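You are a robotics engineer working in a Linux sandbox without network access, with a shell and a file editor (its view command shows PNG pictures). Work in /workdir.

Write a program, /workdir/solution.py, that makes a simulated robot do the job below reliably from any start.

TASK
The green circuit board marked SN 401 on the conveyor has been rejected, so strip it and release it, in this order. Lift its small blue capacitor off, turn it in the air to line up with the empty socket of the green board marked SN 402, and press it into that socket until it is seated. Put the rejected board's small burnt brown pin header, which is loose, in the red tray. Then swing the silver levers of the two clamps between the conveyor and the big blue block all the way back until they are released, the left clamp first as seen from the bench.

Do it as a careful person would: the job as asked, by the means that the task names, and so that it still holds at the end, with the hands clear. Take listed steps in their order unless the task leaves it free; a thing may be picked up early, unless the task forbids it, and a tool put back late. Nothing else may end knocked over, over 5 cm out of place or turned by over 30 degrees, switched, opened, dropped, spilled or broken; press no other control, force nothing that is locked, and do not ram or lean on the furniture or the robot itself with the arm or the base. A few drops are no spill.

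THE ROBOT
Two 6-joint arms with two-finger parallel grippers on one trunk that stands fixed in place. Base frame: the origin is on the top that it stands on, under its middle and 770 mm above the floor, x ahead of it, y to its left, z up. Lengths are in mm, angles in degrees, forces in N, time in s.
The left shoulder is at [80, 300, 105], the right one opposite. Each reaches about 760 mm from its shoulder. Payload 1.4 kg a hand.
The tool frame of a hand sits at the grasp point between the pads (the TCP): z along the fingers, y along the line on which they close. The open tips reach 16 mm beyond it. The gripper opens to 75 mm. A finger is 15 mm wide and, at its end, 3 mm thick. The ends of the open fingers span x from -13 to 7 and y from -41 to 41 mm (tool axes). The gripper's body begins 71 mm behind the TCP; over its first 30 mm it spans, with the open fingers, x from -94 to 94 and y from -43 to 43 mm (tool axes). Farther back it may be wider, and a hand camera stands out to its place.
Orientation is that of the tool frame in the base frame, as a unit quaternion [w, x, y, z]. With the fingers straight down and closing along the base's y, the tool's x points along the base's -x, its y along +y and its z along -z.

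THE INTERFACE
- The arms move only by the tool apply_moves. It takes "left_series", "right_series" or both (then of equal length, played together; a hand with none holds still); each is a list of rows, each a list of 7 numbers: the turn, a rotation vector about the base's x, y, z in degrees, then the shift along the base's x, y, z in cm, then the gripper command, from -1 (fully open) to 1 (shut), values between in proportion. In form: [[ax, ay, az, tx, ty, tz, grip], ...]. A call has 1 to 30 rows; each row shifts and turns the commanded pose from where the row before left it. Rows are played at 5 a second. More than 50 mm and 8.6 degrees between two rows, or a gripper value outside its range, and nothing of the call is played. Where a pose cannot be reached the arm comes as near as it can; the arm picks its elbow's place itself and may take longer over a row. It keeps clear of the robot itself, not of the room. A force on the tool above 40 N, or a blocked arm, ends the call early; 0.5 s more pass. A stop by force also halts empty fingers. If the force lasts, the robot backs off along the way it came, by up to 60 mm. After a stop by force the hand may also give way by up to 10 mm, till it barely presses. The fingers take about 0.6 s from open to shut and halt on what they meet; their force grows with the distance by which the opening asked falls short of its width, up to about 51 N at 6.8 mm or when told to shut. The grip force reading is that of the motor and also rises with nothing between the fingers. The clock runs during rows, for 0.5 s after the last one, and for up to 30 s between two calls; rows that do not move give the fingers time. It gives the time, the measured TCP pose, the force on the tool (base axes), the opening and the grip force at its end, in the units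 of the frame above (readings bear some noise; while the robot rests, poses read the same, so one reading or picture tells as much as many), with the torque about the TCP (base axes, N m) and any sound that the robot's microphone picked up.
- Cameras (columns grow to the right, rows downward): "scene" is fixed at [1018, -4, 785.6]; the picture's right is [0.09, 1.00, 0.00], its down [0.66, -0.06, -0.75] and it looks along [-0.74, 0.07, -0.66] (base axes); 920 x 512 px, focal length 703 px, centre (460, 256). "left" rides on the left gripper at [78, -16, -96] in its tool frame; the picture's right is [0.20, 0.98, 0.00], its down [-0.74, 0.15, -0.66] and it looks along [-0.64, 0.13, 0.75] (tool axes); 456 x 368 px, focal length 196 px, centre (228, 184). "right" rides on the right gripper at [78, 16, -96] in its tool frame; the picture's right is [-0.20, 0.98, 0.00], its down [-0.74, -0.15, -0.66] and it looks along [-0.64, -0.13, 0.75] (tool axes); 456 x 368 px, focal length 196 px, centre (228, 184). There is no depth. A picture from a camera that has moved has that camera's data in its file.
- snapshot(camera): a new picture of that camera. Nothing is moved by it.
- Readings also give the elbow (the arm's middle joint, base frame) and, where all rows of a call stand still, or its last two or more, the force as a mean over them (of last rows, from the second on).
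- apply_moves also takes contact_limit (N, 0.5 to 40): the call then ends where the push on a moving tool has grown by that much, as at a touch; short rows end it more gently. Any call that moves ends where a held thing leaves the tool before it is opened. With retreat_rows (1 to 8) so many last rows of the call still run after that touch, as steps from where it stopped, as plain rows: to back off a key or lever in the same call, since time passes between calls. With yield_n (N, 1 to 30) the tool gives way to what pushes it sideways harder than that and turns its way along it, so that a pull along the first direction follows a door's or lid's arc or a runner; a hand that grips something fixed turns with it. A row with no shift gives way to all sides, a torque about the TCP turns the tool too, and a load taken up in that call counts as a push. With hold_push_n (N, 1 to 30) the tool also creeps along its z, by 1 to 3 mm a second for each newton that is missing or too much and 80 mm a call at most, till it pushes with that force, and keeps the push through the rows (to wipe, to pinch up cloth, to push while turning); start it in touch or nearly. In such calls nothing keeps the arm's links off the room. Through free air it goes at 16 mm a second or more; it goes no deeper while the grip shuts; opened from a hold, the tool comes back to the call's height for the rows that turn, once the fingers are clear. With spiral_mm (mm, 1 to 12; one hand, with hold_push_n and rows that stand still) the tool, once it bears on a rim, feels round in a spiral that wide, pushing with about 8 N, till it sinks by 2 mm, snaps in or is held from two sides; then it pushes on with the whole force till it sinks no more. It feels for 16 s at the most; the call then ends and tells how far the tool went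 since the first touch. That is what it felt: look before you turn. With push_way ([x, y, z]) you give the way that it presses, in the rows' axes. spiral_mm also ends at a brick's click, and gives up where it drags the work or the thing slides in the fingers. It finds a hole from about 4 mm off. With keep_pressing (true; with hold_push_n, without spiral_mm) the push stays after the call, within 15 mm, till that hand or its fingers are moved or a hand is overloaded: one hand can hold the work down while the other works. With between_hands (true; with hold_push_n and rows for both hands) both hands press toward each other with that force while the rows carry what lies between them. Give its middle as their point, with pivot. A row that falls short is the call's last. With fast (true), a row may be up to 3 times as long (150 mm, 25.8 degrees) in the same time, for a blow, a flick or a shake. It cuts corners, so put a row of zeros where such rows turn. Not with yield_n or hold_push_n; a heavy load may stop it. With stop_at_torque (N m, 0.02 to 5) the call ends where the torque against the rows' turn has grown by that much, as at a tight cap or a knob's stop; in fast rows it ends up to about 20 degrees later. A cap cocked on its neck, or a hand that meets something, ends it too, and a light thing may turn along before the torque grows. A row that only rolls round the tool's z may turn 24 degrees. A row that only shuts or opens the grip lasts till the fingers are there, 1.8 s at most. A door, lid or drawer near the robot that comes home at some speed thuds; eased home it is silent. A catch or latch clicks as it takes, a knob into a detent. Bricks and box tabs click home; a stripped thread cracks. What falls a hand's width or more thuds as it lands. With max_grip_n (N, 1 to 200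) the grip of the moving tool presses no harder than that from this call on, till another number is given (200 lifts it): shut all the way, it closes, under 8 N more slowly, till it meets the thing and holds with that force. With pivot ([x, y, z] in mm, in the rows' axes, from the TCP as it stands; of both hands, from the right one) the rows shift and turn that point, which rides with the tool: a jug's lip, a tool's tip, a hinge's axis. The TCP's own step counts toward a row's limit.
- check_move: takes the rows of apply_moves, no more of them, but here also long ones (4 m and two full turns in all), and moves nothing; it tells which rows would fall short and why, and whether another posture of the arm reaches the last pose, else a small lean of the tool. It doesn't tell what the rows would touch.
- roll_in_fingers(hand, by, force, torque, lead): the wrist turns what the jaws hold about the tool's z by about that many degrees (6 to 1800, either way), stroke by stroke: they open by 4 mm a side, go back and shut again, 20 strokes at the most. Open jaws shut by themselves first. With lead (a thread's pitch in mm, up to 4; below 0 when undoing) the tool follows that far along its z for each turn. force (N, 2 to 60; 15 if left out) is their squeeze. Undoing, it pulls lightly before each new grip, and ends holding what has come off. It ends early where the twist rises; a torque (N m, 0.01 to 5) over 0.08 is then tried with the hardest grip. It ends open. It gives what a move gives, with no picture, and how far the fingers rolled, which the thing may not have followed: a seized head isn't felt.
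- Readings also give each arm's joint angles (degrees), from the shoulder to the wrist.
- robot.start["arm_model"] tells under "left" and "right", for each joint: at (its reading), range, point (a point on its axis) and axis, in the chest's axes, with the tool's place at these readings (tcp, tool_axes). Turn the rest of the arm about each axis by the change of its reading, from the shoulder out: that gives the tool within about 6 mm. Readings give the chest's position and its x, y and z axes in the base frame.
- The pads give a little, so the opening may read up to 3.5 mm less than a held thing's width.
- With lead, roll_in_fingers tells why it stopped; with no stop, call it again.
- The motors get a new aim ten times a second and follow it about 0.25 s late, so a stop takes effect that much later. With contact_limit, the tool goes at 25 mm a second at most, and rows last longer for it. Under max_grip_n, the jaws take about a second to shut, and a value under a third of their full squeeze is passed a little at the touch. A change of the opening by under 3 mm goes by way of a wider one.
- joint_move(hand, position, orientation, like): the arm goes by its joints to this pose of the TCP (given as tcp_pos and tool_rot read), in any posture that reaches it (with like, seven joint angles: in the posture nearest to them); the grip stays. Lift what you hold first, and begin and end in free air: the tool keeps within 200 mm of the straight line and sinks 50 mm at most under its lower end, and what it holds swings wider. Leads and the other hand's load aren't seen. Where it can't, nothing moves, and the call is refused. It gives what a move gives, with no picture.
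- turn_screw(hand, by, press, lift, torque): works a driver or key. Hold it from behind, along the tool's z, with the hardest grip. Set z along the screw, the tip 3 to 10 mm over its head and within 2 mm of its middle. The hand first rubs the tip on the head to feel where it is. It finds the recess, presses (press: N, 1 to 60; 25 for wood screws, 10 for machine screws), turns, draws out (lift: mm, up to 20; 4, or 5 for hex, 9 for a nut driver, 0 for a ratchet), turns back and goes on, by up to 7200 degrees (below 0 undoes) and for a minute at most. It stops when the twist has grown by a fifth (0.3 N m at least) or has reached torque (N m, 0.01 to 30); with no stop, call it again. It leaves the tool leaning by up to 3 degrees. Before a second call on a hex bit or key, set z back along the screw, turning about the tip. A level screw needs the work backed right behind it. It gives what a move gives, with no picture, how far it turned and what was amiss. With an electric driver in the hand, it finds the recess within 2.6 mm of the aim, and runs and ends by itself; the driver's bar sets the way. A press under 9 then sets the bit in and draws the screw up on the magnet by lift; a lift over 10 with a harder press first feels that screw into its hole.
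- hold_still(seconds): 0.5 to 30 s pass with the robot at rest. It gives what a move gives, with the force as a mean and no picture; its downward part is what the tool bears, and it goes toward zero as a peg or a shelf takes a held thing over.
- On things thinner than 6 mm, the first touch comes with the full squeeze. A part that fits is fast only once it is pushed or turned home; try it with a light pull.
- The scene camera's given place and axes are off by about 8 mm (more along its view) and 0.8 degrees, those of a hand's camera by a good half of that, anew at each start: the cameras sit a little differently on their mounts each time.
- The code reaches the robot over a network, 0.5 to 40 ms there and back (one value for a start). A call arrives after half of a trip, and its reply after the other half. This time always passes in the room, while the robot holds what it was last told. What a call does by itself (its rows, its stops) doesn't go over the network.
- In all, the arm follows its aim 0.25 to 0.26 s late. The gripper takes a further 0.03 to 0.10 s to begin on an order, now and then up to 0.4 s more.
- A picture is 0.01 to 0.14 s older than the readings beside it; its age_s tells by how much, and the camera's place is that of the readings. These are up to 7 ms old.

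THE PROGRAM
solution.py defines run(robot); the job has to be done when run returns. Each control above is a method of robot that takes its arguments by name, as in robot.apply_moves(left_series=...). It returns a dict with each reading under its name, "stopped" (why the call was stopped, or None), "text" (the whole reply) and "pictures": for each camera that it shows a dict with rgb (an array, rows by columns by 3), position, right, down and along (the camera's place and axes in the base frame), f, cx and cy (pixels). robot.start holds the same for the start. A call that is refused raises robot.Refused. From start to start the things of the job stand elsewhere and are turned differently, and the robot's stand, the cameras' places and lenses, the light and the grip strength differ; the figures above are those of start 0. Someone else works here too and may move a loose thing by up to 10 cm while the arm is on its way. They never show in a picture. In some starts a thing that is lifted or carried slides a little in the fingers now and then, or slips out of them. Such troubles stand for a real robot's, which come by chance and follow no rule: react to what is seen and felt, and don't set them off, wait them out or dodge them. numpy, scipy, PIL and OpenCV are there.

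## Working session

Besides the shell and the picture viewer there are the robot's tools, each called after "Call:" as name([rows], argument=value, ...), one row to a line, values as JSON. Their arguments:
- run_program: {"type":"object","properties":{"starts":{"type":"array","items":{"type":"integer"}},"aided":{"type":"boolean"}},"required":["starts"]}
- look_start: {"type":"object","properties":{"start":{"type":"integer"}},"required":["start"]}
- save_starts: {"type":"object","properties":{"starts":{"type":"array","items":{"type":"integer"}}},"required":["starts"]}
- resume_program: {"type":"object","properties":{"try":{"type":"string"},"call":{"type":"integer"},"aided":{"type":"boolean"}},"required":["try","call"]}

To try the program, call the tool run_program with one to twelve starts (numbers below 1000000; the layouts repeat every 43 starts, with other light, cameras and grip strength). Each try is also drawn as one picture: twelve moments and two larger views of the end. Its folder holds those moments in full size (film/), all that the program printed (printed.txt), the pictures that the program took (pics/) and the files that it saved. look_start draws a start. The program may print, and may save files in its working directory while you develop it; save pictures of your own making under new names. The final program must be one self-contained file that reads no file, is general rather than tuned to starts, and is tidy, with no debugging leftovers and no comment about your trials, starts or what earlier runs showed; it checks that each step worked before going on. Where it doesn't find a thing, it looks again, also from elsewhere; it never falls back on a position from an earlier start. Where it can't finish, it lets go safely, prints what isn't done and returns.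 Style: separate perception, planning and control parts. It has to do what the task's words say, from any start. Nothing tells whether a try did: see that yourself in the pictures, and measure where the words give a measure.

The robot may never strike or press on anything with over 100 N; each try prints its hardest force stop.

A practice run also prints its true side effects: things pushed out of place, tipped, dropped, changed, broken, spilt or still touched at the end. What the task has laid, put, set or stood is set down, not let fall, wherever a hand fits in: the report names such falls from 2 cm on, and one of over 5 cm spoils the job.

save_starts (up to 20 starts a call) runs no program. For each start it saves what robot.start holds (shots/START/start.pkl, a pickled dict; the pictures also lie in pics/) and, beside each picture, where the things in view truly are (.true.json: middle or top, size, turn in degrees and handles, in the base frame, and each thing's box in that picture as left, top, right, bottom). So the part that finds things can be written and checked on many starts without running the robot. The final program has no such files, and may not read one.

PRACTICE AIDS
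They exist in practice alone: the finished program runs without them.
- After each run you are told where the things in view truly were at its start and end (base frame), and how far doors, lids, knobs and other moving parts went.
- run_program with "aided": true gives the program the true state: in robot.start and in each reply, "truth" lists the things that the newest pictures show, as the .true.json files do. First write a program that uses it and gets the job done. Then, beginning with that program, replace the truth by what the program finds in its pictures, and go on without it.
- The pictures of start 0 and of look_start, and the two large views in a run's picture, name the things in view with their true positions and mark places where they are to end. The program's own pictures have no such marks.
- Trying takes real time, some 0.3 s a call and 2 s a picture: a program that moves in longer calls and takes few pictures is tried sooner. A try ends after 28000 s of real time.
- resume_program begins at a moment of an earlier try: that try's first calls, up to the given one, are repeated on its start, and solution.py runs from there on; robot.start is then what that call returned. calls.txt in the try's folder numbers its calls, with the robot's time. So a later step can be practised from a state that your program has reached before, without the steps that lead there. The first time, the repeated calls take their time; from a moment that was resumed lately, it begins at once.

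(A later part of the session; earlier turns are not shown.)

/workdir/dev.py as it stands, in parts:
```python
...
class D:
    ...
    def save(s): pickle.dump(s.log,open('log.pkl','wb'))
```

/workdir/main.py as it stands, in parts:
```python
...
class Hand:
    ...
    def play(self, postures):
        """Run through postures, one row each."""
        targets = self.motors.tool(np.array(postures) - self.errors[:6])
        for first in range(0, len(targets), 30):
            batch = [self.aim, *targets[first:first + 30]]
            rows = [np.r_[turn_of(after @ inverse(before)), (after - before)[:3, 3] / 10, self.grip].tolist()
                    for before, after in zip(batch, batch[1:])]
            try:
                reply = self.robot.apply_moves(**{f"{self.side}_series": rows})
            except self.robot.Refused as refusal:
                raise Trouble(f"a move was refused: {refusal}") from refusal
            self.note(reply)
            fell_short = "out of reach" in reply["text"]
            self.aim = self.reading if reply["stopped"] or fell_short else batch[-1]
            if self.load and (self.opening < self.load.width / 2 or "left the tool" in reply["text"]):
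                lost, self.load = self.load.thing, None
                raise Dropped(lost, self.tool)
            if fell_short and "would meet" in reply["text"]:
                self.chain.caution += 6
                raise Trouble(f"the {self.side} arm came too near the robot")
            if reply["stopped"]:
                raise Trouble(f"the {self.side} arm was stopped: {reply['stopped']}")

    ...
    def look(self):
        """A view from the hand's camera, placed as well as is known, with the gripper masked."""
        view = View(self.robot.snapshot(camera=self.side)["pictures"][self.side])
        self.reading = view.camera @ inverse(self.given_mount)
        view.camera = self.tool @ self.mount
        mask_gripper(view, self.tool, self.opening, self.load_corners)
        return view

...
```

View /workdir/runs/038_start54/film.png

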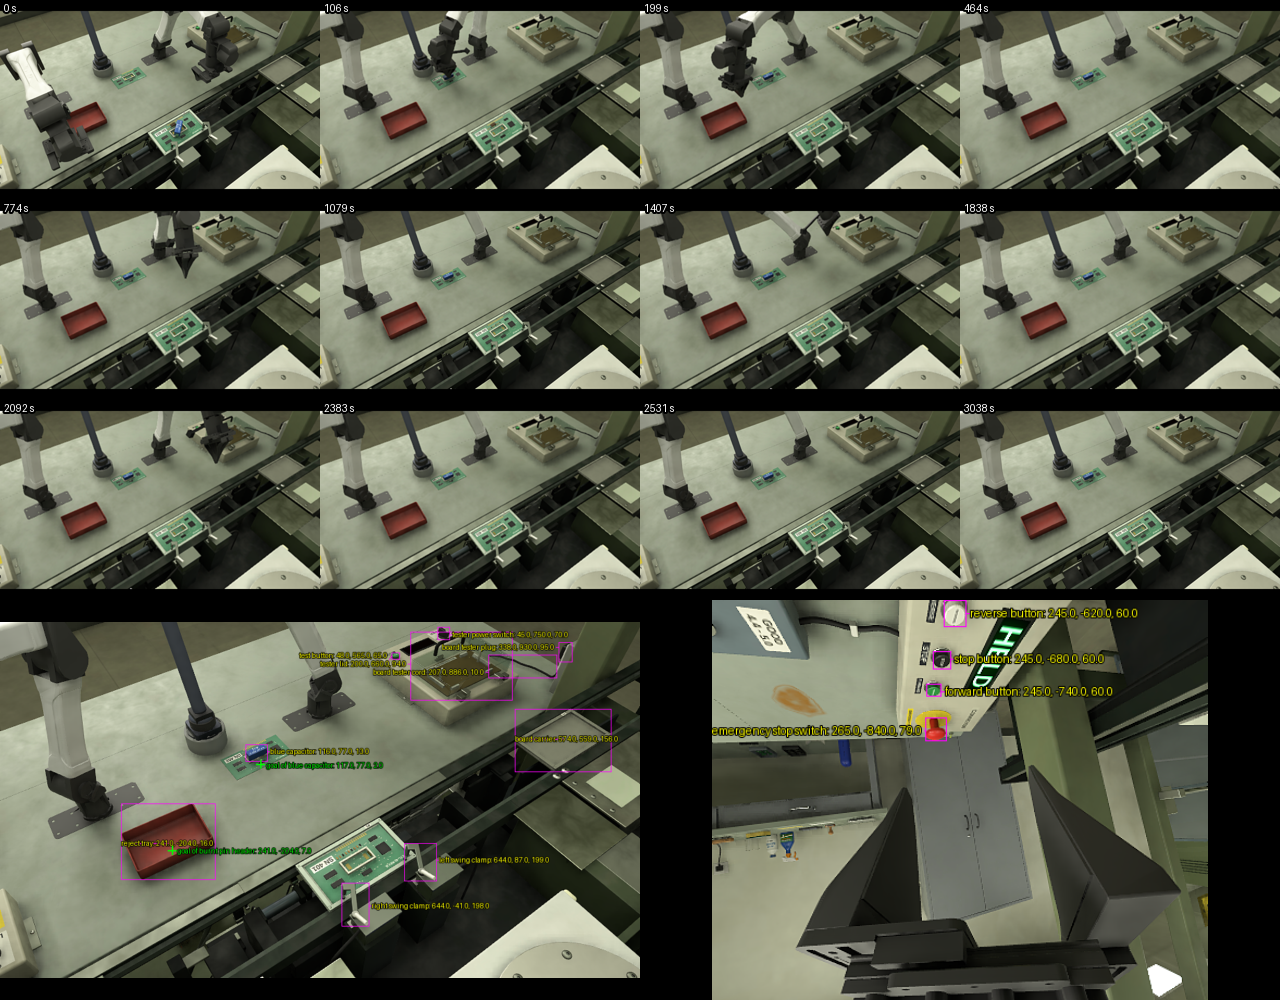

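```bash
cd /workdir && head -150 runs/038_start54/calls.txt | tail -100 | tr '\n' ';' | sed 's/apply_moves/mv/g; s/snapshot/snap/g'; echo; ls runs/038_start54/pics | grep png | head -70 | tr '\n' ' '; echo; wc -l src/*.py
```

```text
51 112.6 s mv;52 115.2 s mv;53 115.2 s snap;54 118.8 s mv;55 120.6 s mv;56 120.6 s snap;57 123.1 s mv;58 125.2 s mv;59 126.0 s mv;60 126.7 s mv;61 127.5 s mv;62 128.2 s mv;63 130.3 s mv;64 133.3 s mv;65 133.3 s snap;66 137.8 s mv;67 137.9 s snap;68 142.8 s mv;69 142.9 s snap;70 148.3 s mv;71 148.3 s snap;72 150.1 s mv;73 151.7 s mv;74 151.7 s snap;75 154.5 s mv;76 154.5 s snap;77 157.1 s mv;78 158.0 s mv;79 160.3 s mv;80 161.2 s mv;81 163.4 s mv;82 163.4 s snap;83 165.9 s mv;84 165.9 s snap;85 170.8 s mv;86 170.8 s snap;87 176.4 s mv;88 176.4 s snap;89 186.8 s mv;90 186.8 s snap;91 189.7 s mv;92 189.8 s snap;93 192.8 s mv;94 192.9 s snap;95 195.8 s mv;96 195.8 s snap;97 198.9 s mv;98 198.9 s snap;99 202.9 s mv;100 202.9 s snap;101 206.8 s mv;102 206.8 s snap;103 210.0 s mv;104 210.1 s snap;105 216.3 s mv;106 216.3 s snap;107 218.8 s mv;108 218.8 s snap;109 221.7 s mv;110 221.8 s snap;111 224.3 s mv;112 224.3 s snap;113 227.6 s mv;114 229.9 s mv;115 235.1 s mv;116 235.1 s snap;117 237.9 s mv;118 237.9 s snap;119 241.5 s mv;120 241.5 s snap;121 244.4 s mv;122 244.5 s snap;123 248.3 s mv;124 248.4 s snap;125 253.6 s mv;126 253.6 s snap;127 257.4 s mv;128 257.4 s snap;129 261.1 s mv;130 265.4 s mv;131 265.5 s snap;132 270.5 s mv;133 275.0 s mv;134 275.1 s snap;135 280.0 s mv;136 283.8 s mv;137 283.8 s snap;138 287.9 s mv;139 291.9 s mv;140 291.9 s snap;141 295.0 s mv;142 295.0 s snap;143 297.6 s mv;144 297.6 s snap;145 300.6 s mv;146 300.6 s snap;147 306.2 s mv;148 306.2 s snap;149 318.6 s mv;150 318.7 s snap;
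000_left.png 000_right.png 000_scene.png 004_scene.png 009_left.png 011_left.png 014_left.png 016_left.png 020_left.png 023_left.png 027_left.png 037_left.png 041_left.png 044_left.png 048_left.png 052_left.png 054_left.png 056_left.png 060_left.png 069_left.png 073_left.png 084_left.png 086_left.png 089_scene.png 091_left.png 095_left.png 097_left.png 1001_right.png 1005_left.png 1007_left.png 1009_left.png 1011_left.png 1013_left.png 1016_right.png 1018_right.png 1021_left.png 1024_right.png 1027_left.png 1031_right.png 1033_right.png 1035_right.png 1037_right.png 1039_scene.png 1041_right.png 1043_right.png 1045_right.png 1047_right.png 1049_right.png 104_left.png 1051_right.png 1053_right.png 1057_left.png 1059_left.png 1061_left.png 1063_left.png 1065_left.png 1068_right.png 106_left.png 1070_right.png 1073_left.png 1076_right.png 1079_left.png 1082_right.png 1084_right.png 1086_right.png 1088_right.png 1091_scene.png 1093_right.png 1095_right.png 1097_right.png 
    95 src/a_geometry.py
   109 src/b_models.py
   203 src/c_fit.py
    80 src/d_search.py
    70 src/e_fingers.py
   163 src/f_shapes.py
   185 src/g_cell.py
    74 src/k_chain.py
   132 src/l_room.py
   255 src/m_plans.py
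   187 src/p_hand.py
   165 src/q_rig.py
   400 src/r_job.py
  2118 total
```

```bash
cd /workdir && ls runs/038_start54/pics | grep png | sort -n | sed -n 24,42p | tr '\n' ' '; python3 -c "
from PIL import Image, ImageDraw
import os, json
d='runs/038_start54/pics/'
names=sorted([n for n in os.listdir(d) if n.endswith('png')], key=lambda n:int(n.split('_')[0]))
names=[n for n in names if 91<=int(n.split('_')[0])<=114][:9]
W=Image.new('RGB',(456*3,368*3))
for i,n in enumerate(names):
    im=Image.open(d+n).convert('RGB').resize((456,368)); ImageDraw.Draw(im).text((4,4),n,fill=(255,255,0)); W.paste(im,(456*(i%3),368*(i//3)))
W.save('/tmp/c54.png')"
```

```text
089_scene.png 091_left.png 095_left.png 097_left.png 104_left.png 106_left.png 109_left.png 111_scene.png 114_left.png 116_left.png 118_left.png 120_left.png 123_left.png 125_left.png 127_left.png 130_left.png 132_left.png 134_left.png 137_left.png 
```

View /tmp/c54.png

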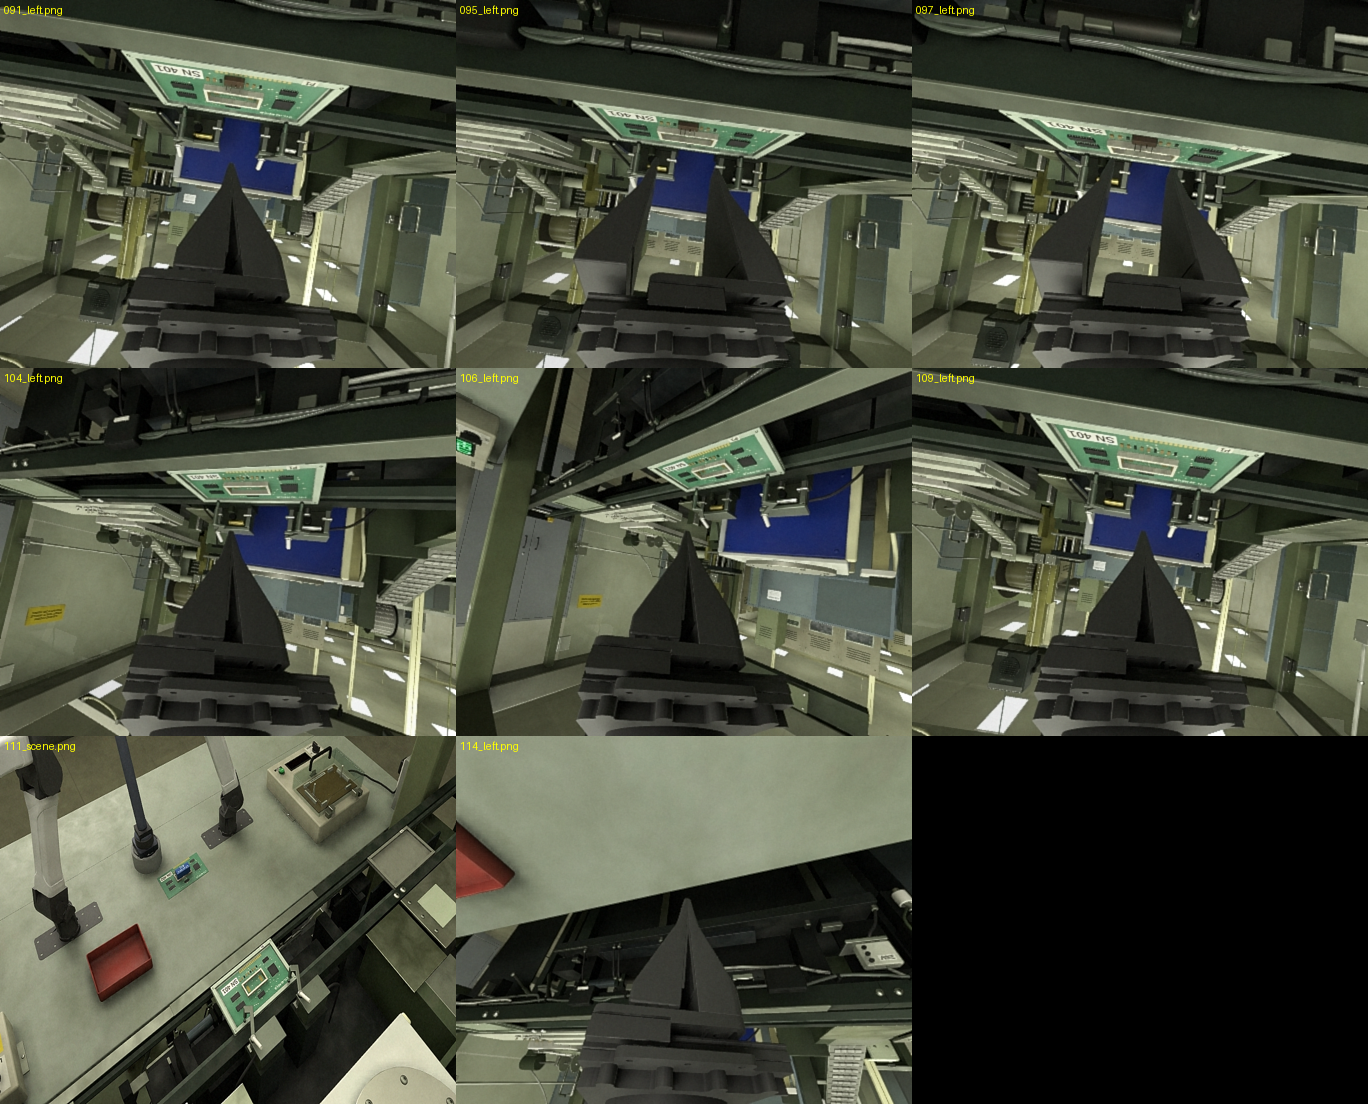

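```bash
cd /workdir && cat src/r_job.py
```

```text
class Job:
    """The steps of the task. Each looks, acts, and looks again until it sees that it is done."""

    def __init__(self, robot):
        self.rig = Rig(robot)
        self.cell, self.places = self.rig.cell, self.rig.cell.places

    def persist(self, attempt, tries, allowance=0.0):
        """Repeat an attempt until it reports success; where no plan is found, make do with less room."""
        self.rig.allowance = allowance
        for _ in range(tries):
            try:
                if attempt():
                    return
            except Trouble as trouble:
                print(f"Trying again: {trouble}.")
                if isinstance(trouble, NoPlan):
                    self.rig.allowance = min(self.rig.allowance + 0.25, MOST_ALLOWANCE)
        raise Trouble("it did not work in several tries")

    # Moving a small part

    def move(self, thing, finished):
        """Take a part to its target, through stopovers if need be, until `finished` says so."""

        def attempt():
            hand = self.rig.active
            try:
                if not hand.load:
                    hand = self.rig.locate(thing)
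                    if finished(hand):
                        return True
                    hand = self.fetch(thing, hand)
                self.deliver(hand)
            except Dropped as drop:
                self.cell.note_fall(thing, drop.position)
                raise
            return False

        self.persist(attempt, 24)

    def fetch(self, thing, seeker):
        """Pick a part up with the hand that suits best, and give that hand."""
        for sides in (self.rig.hands, None):
            picks = (plan_picks(self.rig.space_for, sides or [seeker.side], thing, self.cell, targets_for)
                     or plan_picks(self.rig.space_for, sides or [seeker.side], thing, self.cell, stops_for))
            if not picks:
                raise NoPlan(f"no hand can take {thing.name} where it lies")
            _, side, grasp = picks[0]
            if side == seeker.side:
                break
            seeker = self.rig.locate(thing, self.rig.hands[side])
        self.pick(seeker, thing, grasp)
        return seeker

    def pick(self, hand, thing, grasp):
        """Come down on a part, following it by sight, and lift it."""

        def way():
            return approach(levelled(self.places[thing]) @ grasp.tool)

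        def track():
            planned = self.places[thing]
            view = self.rig.observe(hand, thing, planned[:3, 3])
            ease = self.rig.space_for(hand.side, hand.opening, thing).ease(way()[None])[0]
            if thing.shift(planned, self.places[thing]) > 15 or ease < 0:
                raise Trouble(f"{thing.name} is not where it was")
            return view

        hand.set_opening(opening_for(grasp.width))
        for height in (0, 30):
            self.rig.travel(hand, raised(way()[0], height))
            if track():
                break
        else:
            raise Trouble(f"{thing.name} is not where it was")
        try:
            hand.glide(way()[1])
            track()
            self.cell.handled.add(thing)
            hand.settle(way()[2], 1.5, 3)
            hand.set_opening(0)
            if not hand.grips(grasp.width):
                hand.set_opening(opening_for(grasp.width))
                raise Trouble(f"the fingers did not get hold of {thing.name}")
            if thing is CAPACITOR:
                self.rig.observe(hand, thing, self.places[thing][:3, 3])
            origin = self.places.pop(thing)
            hand.load = Load(thing, squared(inverse(hand.tool) @ origin), grasp.width, origin)
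            if thing is CAPACITOR and self.cell.bearer(origin[:3, 3]) is SPARE:
                self.check_loose(hand)
        finally:
            self.back_out(hand)

    def check_loose(self, hand):
        """Lift the capacitor a little off SN 402, and put it back if the board comes along."""
        grip, board = hand.goal, self.places[SPARE]
        hand.glide(raised(grip, 12), speed=30)
        view = hand.look()
        stays, follows = (fit_model([view], BOARD, raised(board, height), [2] * 6, 5) for height in (0, 12))
        if follows.count > stays.count:
            hand.glide(grip, speed=20)
            self.let_go(hand)
            raise Trouble(f"{CAPACITOR.name} is fast in its socket")

    def back_out(self, hand):
        hand.glide(*approach(hand.goal)[1::-1])

    def watch_load(self, hand, view, board):
        """See how the capacitor lies in the fingers, for it may have slid. `board` is where SN 402 shows."""
        blockers = [(BOARD, inverse(hand.tool) @ board)]
        fit = fit_held(view.within(hand.tool), CAPACITOR, hand.load.held, hand.opening, blockers)
        if fit.support > 0.5:
            hand.load = hand.load._replace(held=fit.pose)

    def placing(self, hand):
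        """The best pose at its target for what a hand holds, or None if it reaches none."""
        thing = hand.load.thing
        targets, costs = targets_for(thing, self.cell, hand.load.origin)
        best, _ = plan_placing(self.rig.space_for(hand.side, opening_for(hand.load.width)), hand.load.held,
                               targets, costs)
        return None if best is None else targets[best]

    def deliver(self, hand):
        """Carry a part to its target, turning it on the way, or to a stopover for a new grasp."""
        thing = hand.load.thing
        home = SPARE if thing is CAPACITOR else TRAY
        target = self.placing(hand) if hand.load.misses < 2 else None
        if target is not None and roll_of(hand.load.origin):
            self.set_down(hand, target)
            return
        if target is not None:
            lookout = raised(approach(target @ inverse(hand.load.held))[0], 40)
            if self.rig.space_of(hand).ease(lookout[None, None], 25, False)[0] > FEASIBLE:
                self.rig.travel(hand, lookout)
            self.rig.end_visit(SPARE)
            view = self.rig.observe(hand, home, self.places[home][:3, 3], 150)
            if not view:
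                self.rig.locate(home, hand)
            elif thing is CAPACITOR:
                self.watch_load(hand, view, self.places[SPARE])
            target = self.placing(hand)
        if target is None:
            self.stop_over(hand)
        elif thing is CAPACITOR:
            self.insert(hand, inverse(self.places[SPARE]) @ target)
        else:
            self.set_down(hand, target, TRAY)

    def stop_over(self, hand):
        """Set a part down where it can be taken anew, or else where it came from."""
        stop = plan_stopover(self.rig.space_for, hand.side, hand.load, self.cell)
        self.set_down(hand, hand.load.origin if stop is None else stop)

    def set_down(self, hand, place, container=None):
        series = approach(place @ inverse(hand.load.held))
        self.rig.travel(hand, series[0])
        if container:
            planned = self.places[container]
            self.rig.observe(hand, container, planned[:3, 3], 150)
            if apart(planned, self.places[container]) > 25:
                raise Trouble(f"{container.name} is not where it was")
        try:
            hand.glide(*series[1:], speed=40)
            self.let_go(hand)
        finally:
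            self.back_out(hand)

    def let_go(self, hand):
        load, hand.load = hand.load, None
        place = hand.tool @ load.held
        self.places[load.thing] = levelled(place) @ rolled(roll_of(place))
        hand.set_opening(load.width + 8 if load.thing is HEADER else opening_for(load.width))

    # The capacitor

    def insert(self, hand, seat):
        """Line the capacitor up over the socket by sight, and work it in with one corner first."""
        space = self.rig.space_for(hand.side, hand.opening)
        way = plan_entry(space, self.places[SPARE], seat, hand.load.held)
        if way is None:
            raise NoPlan(f"the {hand.side} hand has no way into the socket")

        def tools():
            return self.places[SPARE] @ way @ inverse(hand.load.held)

        def line_up():
            before = tools()[0]
            view = self.rig.observe(hand, SPARE, self.places[SPARE][:3, 3])
            if not view:
                raise Trouble(f"{SPARE.name} is not where it was")
            self.watch_load(hand, view, self.places[SPARE])
            if apart(before, tools()[0]) > 8 and space.ease(tools()[None, :4])[0] < 0:
                raise Trouble(f"{CAPACITOR.name} has slid in the fingers")

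        self.rig.travel(hand, tools()[0])
        try:
            line_up()
            hand.glide(tools()[1], speed=30)
            line_up()
            hand.settle(tools()[2], 1.2, 2)
            self.rig.end_visit(SPARE)
            if self.load_heights(hand).min() > SOCKET_HEIGHT - 0.7:
                hand.load = hand.load._replace(misses=hand.load.misses + 1)
                raise Trouble(f"{CAPACITOR.name} has missed the socket")
            hand.glide(*tools()[3:], speed=15)
            hand.relax()
            self.let_go(hand)
        finally:
            self.back_out(hand)

    def load_heights(self, hand):
        """How high above SN 402 the lower corners of the held capacitor are seen to be."""
        view = hand.look()
        board = self.cell.find_board(view, SPARE, None, hand.tool[:3, 3], 0)
        board = self.places[SPARE] if board is None else board
        self.watch_load(hand, view, board)
        corners = list(itertools.product((-25, 25), (-9.5, 9.5), [-11]))
        return apply(inverse(board) @ hand.tool @ hand.load.held, corners)[:, 2]

    def measure_seat(self, hand):
        """How much higher the capacitor stands than when it is seated, as seen from two sides."""
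        seated = apply(SEAT, CAPACITOR.corners)[:, 2].max()
        views = []
        for aside in (-45, 45, 0):
            view = self.rig.visit(hand, SPARE, self.places[SPARE][:3, 3], 60, 35, aside)
            if view:
                views.append(view.within(self.places[SPARE]))
            if len(views) == 2:
                fit = fit_in_socket(views, inverse(self.places[SPARE]) @ self.places[CAPACITOR])
                if fit.support > 0.55:
                    self.places[CAPACITOR] = self.places[SPARE] @ fit.pose
                    return apply(fit.pose, CAPACITOR.corners)[:, 2].max() - seated
        raise Trouble(f"{CAPACITOR.name} cannot be made out in its socket")

    def bearing_pose(self, hand):
        """Where the shut fingers of a hand bear on the seated capacitor."""
        top = apply(self.places[SPARE] @ SEAT, [0, 0, 11])
        tool = plan_press(self.rig.space_for(hand.side, 0, CAPACITOR), top)
        if tool is None:
            raise NoPlan(f"the {hand.side} hand cannot press on {CAPACITOR.name}")
        return tool

    def press(self, hand):
        """Press on the middle of the capacitor's top, with the other hand if need be. Gives the hand."""
        try:
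            self.bearing_pose(hand)
        except NoPlan:
            self.bearing_pose(self.rig.other(hand))
            hand = self.rig.locate(SPARE, self.rig.other(hand))
        hand.set_opening(0)
        self.rig.travel(hand, raised(self.bearing_pose(hand), 35))
        if not self.rig.observe(hand, SPARE, self.places[SPARE][:3, 3]):
            raise Trouble(f"{SPARE.name} is not where it was")
        try:
            hand.settle(raised(self.bearing_pose(hand), 9), 1.5, 2)
            free = hand.force[2]
            hand.nudge([0, 0, -10], speed=15)
            for _ in range(6):
                if hand.force[2] - free > 18:
                    break
                hand.nudge([0, 0, -1.5])
        finally:
            self.rig.end_visit(SPARE)
            self.back_out(hand)
        return hand

    def capacitor_seated(self, hand):
        """If the capacitor is in the socket, press it home; tells whether it is seated then."""
        offset = inverse(self.places[SPARE]) @ self.places[CAPACITOR]
        if np.linalg.norm(offset[:2, 3]) > 12 or abs(wrap(yaw_of(offset), 180)) > 8 or roll_of(offset):
            return False
        rise = self.measure_seat(self.press(hand))
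        if 1.5 < rise < 4.5:
            raise Trouble(f"{CAPACITOR.name} still stands {rise:.1f} mm too high")
        return rise <= 1.5

    def move_capacitor(self):
        self.rig.survey()
        self.move(CAPACITOR, self.capacitor_seated)

    # The header

    def header_in_tray(self, hand):
        if self.places[HEADER][2, 3] > CONVEYOR_HEIGHT / 2:
            return False
        self.rig.locate(TRAY, hand)
        return self.cell.bearer(self.places[HEADER][:3, 3]) is TRAY

    def move_header(self):
        self.rig.overview(TRAY)
        self.move(HEADER, self.header_in_tray)

    # The clamps

    def read_lever(self, hand, clamp, swing_known):
        """Look at a lever from where a hand is, and note where it is. Tells whether it was seen."""
        view = hand.look()
        self.rig.register(hand, view, REJECTED, None, 0)
        return self.cell.read_lever(view, clamp, swing_known)

    def face_lever(self, clamp, swing_known):
        """Bring the hand that suits best before a lever and find it. Gives the hand and its swing."""
        located = None
        for _ in range(4):
            swing = plan_swing(self.rig.space_for, self.cell, clamp, located)
            if swing is None or swing.side == located:
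                break
            located = self.rig.locate(REJECTED, self.rig.hands[swing.side]).side
        if swing is None or swing.side != located:
            raise NoPlan(f"no hand can swing the {clamp} lever")
        hand = self.rig.hands[located]
        hand.set_opening(LEVER_OPENING)
        planned = self.cell.swings[clamp]
        before = lever_approach(swing_grips(swing, self.cell, clamp, [planned])[0])[0]
        for height in (0, 25, 50):
            self.rig.travel(hand, raised(before, height))
            if self.read_lever(hand, clamp, swing_known):
                return hand, swing
        raise Trouble(f"the {clamp} lever was not found")

    def swing_lever(self, hand, clamp, swing):
        """Take hold of a lever, the hand standing before it, and swing it back to its stop."""

        def grips():
            return swing_grips(swing, self.cell, clamp, np.linspace(self.cell.swings[clamp], 0, 12))

        try:
            hand.glide(lever_approach(grips()[0])[1])
            self.read_lever(hand, clamp, swing_known=True)
            hand.settle(grips()[0], 2, 2)
            hand.set_opening(0)
            if not hand.grips(ROD_THICKNESS):
                raise Trouble(f"the fingers did not get hold of the {clamp} lever")
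            hand.glide(*grips()[1:], speed=50)
            self.cell.swings[clamp] = 0.0
            hand.pull(pull_direction(self.cell, clamp), 24, 33)
            hand.relax()
        finally:
            self.rig.end_visit(REJECTED)
            hand.set_opening(LEVER_OPENING)
            hand.glide(*lever_approach(hand.goal)[1::-1])

    def release(self, clamp):
        """Swing a lever back until it is seen to stand at its stop."""
        swings_made = 0

        def released():
            return self.cell.swings[clamp] < 2.5 * max(swings_made, 1)

        def attempt():
            nonlocal swings_made
            seen = self.rig.overview_lever(clamp)
            if seen and released():
                return True
            hand, swing = self.face_lever(clamp, seen)
            if released():
                return True
            self.swing_lever(hand, clamp, swing)
            swings_made += 1
            return False

        self.persist(attempt, 6, MOST_ALLOWANCE)

    # The end

    def withdraw(self):
        """Set down what is still held, and take both arms out of the way."""
        for hand in (self.rig.active, self.rig.other(self.rig.active)):

            def attempt():
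                if hand.load:
                    self.stop_over(hand)
                self.rig.park(hand)
                return True

            try:
                self.persist(attempt, 4)
            except Trouble:
                print(f"The {hand.side} arm could not be withdrawn.")


def run(robot):
    job = Job(robot)
    steps = [("seat the capacitor in SN 402", job.move_capacitor),
             ("put the header in the red tray", job.move_header),
             ("release the left clamp", lambda: job.release("left")),
             ("release the right clamp", lambda: job.release("right"))]
    for number, (name, step) in enumerate(steps):
        try:
            step()
        except Trouble as trouble:
            print(f"Could not {name}: {trouble}.")
            print("Not done: " + "; ".join(name for name, _ in steps[number:]) + ".")
            break
    else:
        print("All steps are done.")
    job.withdraw()
```

```bash
cd /workdir && cat src/p_hand.py src/q_rig.py
```

```text
# ======================================================================================
# Control
# ======================================================================================


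class Trouble(Exception):
    """A step did not go as planned."""


class NoPlan(Trouble):
    """No way was found that leaves the usual room to spare."""


class Dropped(Trouble):
    """A part has left the fingers, at some pose of the tool."""

    def __init__(self, thing, tool):
        super().__init__(f"{thing.name} has left the fingers")
        self.position = tool[:3, 3]


Sighting = namedtuple("Sighting", "motors board height visit")
Load = namedtuple("Load", "thing held width origin misses", defaults=[0])


class Hand:
    """An arm, steered in true coordinates: the motors' readings plus the errors it has learnt."""

    def __init__(self, robot, side):
        self.robot, self.side = robot, side
        self.motors = Chain(robot.start["arm_model"][side], np.array(robot.start["chest position"]))
        self.chain = copy.copy(self.motors)
        self.errors = np.zeros(9)
        self.sightings = []
        self.load = None
        self.prepared = False
        self.outward = 1 if side == "left" else -1
        self.rest = np.array([65.0 * self.outward, -20, 85, 70, 0, 0])
        self.note(robot.start)
        self.aim = self.reading
        self.home = self.posture
        self.grip = -1.0
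        self.given_mount = inverse(self.reading) @ View(robot.start["pictures"][side]).camera
        self.mount = self.given_mount

    def note(self, reply):
        rotation = Rotation.from_quat(np.roll(reply[f"{self.side}_tool_rot"], -1)).as_matrix()
        self.reading = pose(reply[f"{self.side}_tcp_pos"], rotation)
        self.force = np.array(reply[f"{self.side}_ft_force"])
        self.opening = reply[f"{self.side}_gripper_width"]

    @property
    def posture(self):
        return self.motors.joints_for(self.reading) + self.errors[:6]

    @property
    def aimed_posture(self):
        return self.motors.joints_for(self.aim) + self.errors[:6]

    @property
    def tool(self):
        return self.chain.tool(self.posture)

    @property
    def goal(self):
        """The true pose that the tool was last told to take."""
        return self.chain.tool(self.aimed_posture)

    @property
    def load_corners(self):
        return [apply(self.load.held, self.load.thing.corners)] if self.load else []

    @property
    def body(self):
        return Body(self.chain, self.side, self.opening, *self.load_corners)

    def grips(self, width):
        return -4 < self.opening - width < 1.7 + 0.05 * width

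    def play(self, postures):
        """Run through postures, one row each."""
        targets = self.motors.tool(np.array(postures) - self.errors[:6])
        for first in range(0, len(targets), 30):
            batch = [self.aim, *targets[first:first + 30]]
            rows = [np.r_[turn_of(after @ inverse(before)), (after - before)[:3, 3] / 10, self.grip].tolist()
                    for before, after in zip(batch, batch[1:])]
            try:
                reply = self.robot.apply_moves(**{f"{self.side}_series": rows})
            except self.robot.Refused as refusal:
                raise Trouble(f"a move was refused: {refusal}") from refusal
            self.note(reply)
            fell_short = "out of reach" in reply["text"]
            self.aim = self.reading if reply["stopped"] or fell_short else batch[-1]
            if self.load and (self.opening < self.load.width / 2 or "left the tool" in reply["text"]):
                lost, self.load = self.load.thing, None
                raise Dropped(lost, self.tool)
            if fell_short and "would meet" in reply["text"]:
                self.chain.caution += 6
                raise Trouble(f"the {self.side} arm came too near the robot")
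            if reply["stopped"]:
                raise Trouble(f"the {self.side} arm was stopped: {reply['stopped']}")

    def follow(self, way, speed):
        """Go along a way of postures, easing in and out; speed is that of the tool in mm/s."""
        legs = [np.linspace(first, second, 12, endpoint=False) for first, second in zip(way, way[1:])]
        dense = np.concatenate(legs + [way[-1:]])
        tools = self.chain.tool(dense)
        shifts = np.linalg.norm(np.diff(tools[:, :3, 3], axis=0), axis=1)
        turns = Rotation.from_matrix(tools[1:, :3, :3] @ tools[:-1, :3, :3].transpose(0, 2, 1))
        lengths = np.r_[0, np.cumsum(np.maximum(shifts, 5.5 * np.degrees(turns.magnitude())) + 1e-6)]
        count = int(lengths[-1] / (speed / 5)) + 1
        pace = np.ones(count) if lengths[-1] < 6 else np.r_[0.3, 0.7, np.ones(count - 1), 0.7, 0.3, 0]
        stations = np.cumsum(pace) / pace.sum() * lengths[-1]
        self.play(np.array([np.interp(stations, lengths, joint) for joint in dense.T]).T)

    def glide(self, *targets, speed=60.0):
        """Move the tool in straight lines through some poses."""
        poses = [self.goal, *targets]
        way = self.chain.joints_for([blend(first, second, share) for first, second in zip(poses, poses[1:])
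                                     for share in np.linspace(0, 1, 6)[1:]])
        if self.chain.slack(way).min() < -12:
            raise Trouble(f"the {self.side} arm does not reach there")
        self.follow([self.aimed_posture, *way], speed)

    def nudge(self, shift, speed=30.0):
        self.glide(pose(shift) @ self.goal, speed=speed)

    def settle(self, target, tolerance, tries=4):
        """Glide to a pose and then make up for what the joints' friction leaves of the way."""
        self.glide(target, speed=30)
        for _ in range(tries):
            error = (target - self.tool)[:3, 3]
            if np.linalg.norm(error * [1, 1, 0.5]) < tolerance:
                break
            self.nudge(0.7 * np.clip(error, -4, 4))
        if np.linalg.norm((target - self.tool)[:3, 3]) > 7:
            raise Trouble(f"the {self.side} hand does not get where it should")

    def pull(self, direction, force, distance):
        """Go on in steps, for a distance at most, until something holds the tool back with a force."""
        for _ in range(int(distance / 3)):
            self.nudge(3 * direction)
            if -self.force @ direction > force or np.linalg.norm(self.force) > force + 6:
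                break

    def relax(self):
        """Take most of the strain out of the joints."""
        self.nudge(0.7 * (self.tool - self.goal)[:3, 3])

    def set_opening(self, opening):
        self.grip = float(1 - 2 * opening / FULL_OPENING)
        self.play([self.aimed_posture])

    def look(self):
        """A view from the hand's camera, placed as well as is known, with the gripper masked."""
        view = View(self.robot.snapshot(camera=self.side)["pictures"][self.side])
        self.reading = view.camera @ inverse(self.given_mount)
        view.camera = self.tool @ self.mount
        mask_gripper(view, self.tool, self.opening, self.load_corners)
        return view

    def learn(self, board, height, visit):
        """Refit the arm's errors to a new sighting of a level board of known height.

        Sightings of one visit show the board at one place. Gives the shift of what was just seen.
        """
        before = self.tool
        self.sightings.append(Sighting(self.posture - self.errors[:6], inverse(before) @ board, height, visit))
        motors, boards, heights, visits = (np.array(column) for column in zip(*self.sightings))
        same = (visits[:, None] == visits) / np.sum(visits[:, None] == visits, 1, keepdims=True)
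        weights = np.where(visits == visit, 1.0, 0.4)[:, None]
        at_home = self.motors.tool(self.home)[:3, 3]

        def misfit(errors):
            seen = pose(errors[6:]) @ self.motors.tool(motors + errors[:6]) @ boards
            level = np.c_[seen[:, 2, 3] - heights, 110 * seen[:, :2, 2]]
            places = np.c_[seen[:, :2, 3], 110 * seen[:, :2, 0]]
            astray = self.motors.tool(self.home + errors[:6])[:3, 3] + errors[6:] - at_home
            return np.r_[(weights * np.c_[level, places - same @ places]).ravel(),
                         errors[:6] / [0.7, 1, 1.2, 2, 2.5, 2.5], astray / 3]

        self.errors = least_squares(misfit, self.errors, loss="soft_l1", f_scale=2).x
        self.chain.foot = self.motors.foot + self.errors[6:]
        self.chain.limits = self.motors.limits + self.errors[:6, None]
        return self.tool @ inverse(before)


class Rig:
    """Both arms and the cameras: gets about the cell, one arm at a time, and finds things in it."""

    def __init__(self, robot):
        self.robot = robot
        self.hands = {side: Hand(robot, side) for side in SIDES}
        self.active = self.hands["left"]
        self.cell = Cell()
        self.visits = {REJECTED: 0, SPARE: 1}
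        self.allowance = 0.0

    def other(self, hand):
        return self.hands["right" if hand.side == "left" else "left"]

    def space_for(self, side, opening, without=None, extra=()):
        """The space of an empty hand while the other arm rests."""
        hand = self.hands[side]
        other = self.other(hand)
        return Space(Body(hand.chain, side, opening), obstacles(self.cell, without) + list(extra),
                     other.body.balls(other.rest), self.allowance)

    def space_of(self, hand, other_posture=None):
        """The space of a hand as it is now, while the other arm rests or stands in some posture."""
        other = self.other(hand)
        return Space(hand.body, obstacles(self.cell, hand.load and hand.load.thing),
                     other.body.balls(other.rest if other_posture is None else other_posture))

    def go_to(self, hand, posture):
        if joint_distance(hand.aimed_posture, posture) > 0.1:
            way = self.space_of(hand, self.other(hand).posture).route(hand.aimed_posture, posture)
            if way is None:
                raise Trouble(f"the {hand.side} arm has no free way")
            hand.follow(way, 150.0 if hand.load else 200.0)

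    def travel(self, hand, tool):
        self.park(self.other(hand))
        self.active = hand
        self.go_to(hand, hand.chain.joints_for(tool))

    def park(self, hand):
        if joint_distance(hand.aimed_posture, hand.rest) > 8:
            self.go_to(hand, hand.rest)

    def scene_view(self):
        """A view from the scene camera, with the arms out of the way."""
        for hand in self.hands.values():
            self.park(hand)
        return View(self.robot.snapshot(camera="scene")["pictures"]["scene"])

    def overview(self, *things):
        """Look for things with the scene camera. Gives those that were found."""
        return self.cell.read_overview(self.scene_view(), things)

    def overview_lever(self, clamp):
        """Read a lever's swing with the scene camera. Tells whether that shows it."""
        view = self.scene_view()
        return bool(self.cell.read_overview(view, [REJECTED])) and self.cell.read_swing(view, clamp)

    def survey(self):
        """Clear the view and find the boards and the tray."""
        self.cell.read_overview(View(self.robot.start["pictures"]["scene"]), [REJECTED])
        found = self.overview(REJECTED, SPARE, TRAY, CAPACITOR)
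        for thing in (REJECTED, SPARE, TRAY):
            if thing not in found:
                self.locate(thing)

    def prepare(self, hand):
        """Once for each hand: find how its camera sits, and learn its errors from a board."""
        if hand.prepared:
            return
        hand.set_opening(FULL_OPENING)
        views = []
        for x, y, heading in ((200, 140, -60), (260, 200, -20), (170, 60, -80), (230, 330, 20)):
            tool = pose([x, y * hand.outward, 90], tool_axes(heading * hand.outward, -5))
            if self.space_of(hand).ease(tool[None, None], 40, False)[0] > 0.7:
                self.travel(hand, tool)
                views.append(hand.look())
                views[-1].camera, views[-1].usable[:] = hand.given_mount, 1
                fit = fit_fingers(views, hand.side)
                if fit.support > 0.75:
                    break
        if not views or fit.support < 0.5:
            raise Trouble(f"the {hand.side} camera does not make out its fingers")
        hand.mount, hand.prepared = inverse(fit.pose) @ hand.given_mount, True
        if SPARE in self.cell.places:
            for distance, lean in ((110, 0), (80, 40)):
                self.visit(hand, SPARE, self.cell.places[SPARE][:3, 3], distance, lean)
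            tray = self.cell.places.get(TRAY)
            if tray is not None and np.linalg.norm((tray - self.cell.places[SPARE])[:3, 3]) < 280:
                self.visit(hand, TRAY, tray[:3, 3], 160)

    def register(self, hand, view, board, near, radius):
        """Find a board in a hand's view, and correct the arm and the view by it."""
        place = self.cell.find_board(view, board, near, hand.tool[:3, 3], radius)
        if place is None:
            return False
        if board is SPARE and apart(place, self.cell.places.get(board, place)) > 20:
            self.end_visit(board)
        shift = hand.learn(place, LEVELS[board], self.visits[board])
        view.camera = shift @ view.camera
        self.cell.put(board, shift @ place)
        return True

    def end_visit(self, board):
        """Note that a board may have moved, so that its old sightings do not count as its place."""
        self.visits[board] = max(self.visits.values()) + 1

    def observe(self, hand, thing, near, radius=0):
        """Look for a thing from where a hand is. Gives the view if it shows the thing."""
        view = hand.look()
        if thing in (REJECTED, SPARE):
            return view if self.register(hand, view, thing, near, radius) else None
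        board = REJECTED if near[2] > CONVEYOR_HEIGHT / 2 else SPARE
        if board in self.cell.places:
            middle = self.cell.places[board][:3, 3]
            if np.linalg.norm(middle - near) < 200:
                leeway = 0 if self.cell.bearer(near) is not board else 120 if board is SPARE else 40
                self.register(hand, view, board, middle, leeway)
        place = self.cell.find_loose(view, thing, near, max(radius, 40))
        if place is None:
            return None
        self.cell.put(thing, place if radius else steadied(view, self.cell.places[thing], place))
        return view

    def visit(self, hand, thing, near, distance, lean=0, aside=0):
        """Look for a thing from a good viewpoint on a place, if the hand has one."""
        tool = plan_lookout(self.space_of(hand), near, distance, lean, aside).tool
        if tool is None:
            return None
        self.travel(hand, tool)
        return self.observe(hand, thing, near, 180)

    def places_to_search(self, thing):
        """Where to look for a thing, from how far, and from how far aside: the likeliest first."""
        places = self.cell.places
        if thing in places:
            yield places[thing][:3, 3], 160 if thing is TRAY else 110, 0
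            yield places[thing][:3, 3], 170, -40
        if thing in (CAPACITOR, HEADER):
            yield places[REJECTED][:3, 3], 110, 20
        if self.overview(thing):
            yield places[thing][:3, 3], 130, 0
            yield places[thing][:3, 3], 130, 40
        if thing is not REJECTED:
            for y, x in itertools.product((150, 0, -150, -300, 300, 450, -450), (300, 150)):
                yield np.array([x, y, 0.0]), 150, 0
        if thing not in (SPARE, TRAY):
            for y in (100, -50, 250, -200):
                yield np.array([540, y, CONVEYOR_HEIGHT]), 140, 0

    def locate(self, thing, hand=None):
        """Find a thing with the camera of the given hand, or of any. Gives the hand that saw it."""
        for near, distance, aside in self.places_to_search(thing):
            merits = {}
            for seeker in [hand] if hand else self.hands.values():
                lookout = plan_lookout(self.space_for(seeker.side, FULL_OPENING), near, distance, 0, aside)
                merits[seeker] = lookout.merit + 0.1 * (seeker is self.active) + 0.2 * seeker.prepared
            seeker = max(merits, key=merits.get)
            if merits[seeker] > -np.inf:
                self.prepare(seeker)
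                if self.visit(seeker, thing, near, distance, 0, aside):
                    return seeker
        raise Trouble(f"{thing.name} was not found")
```

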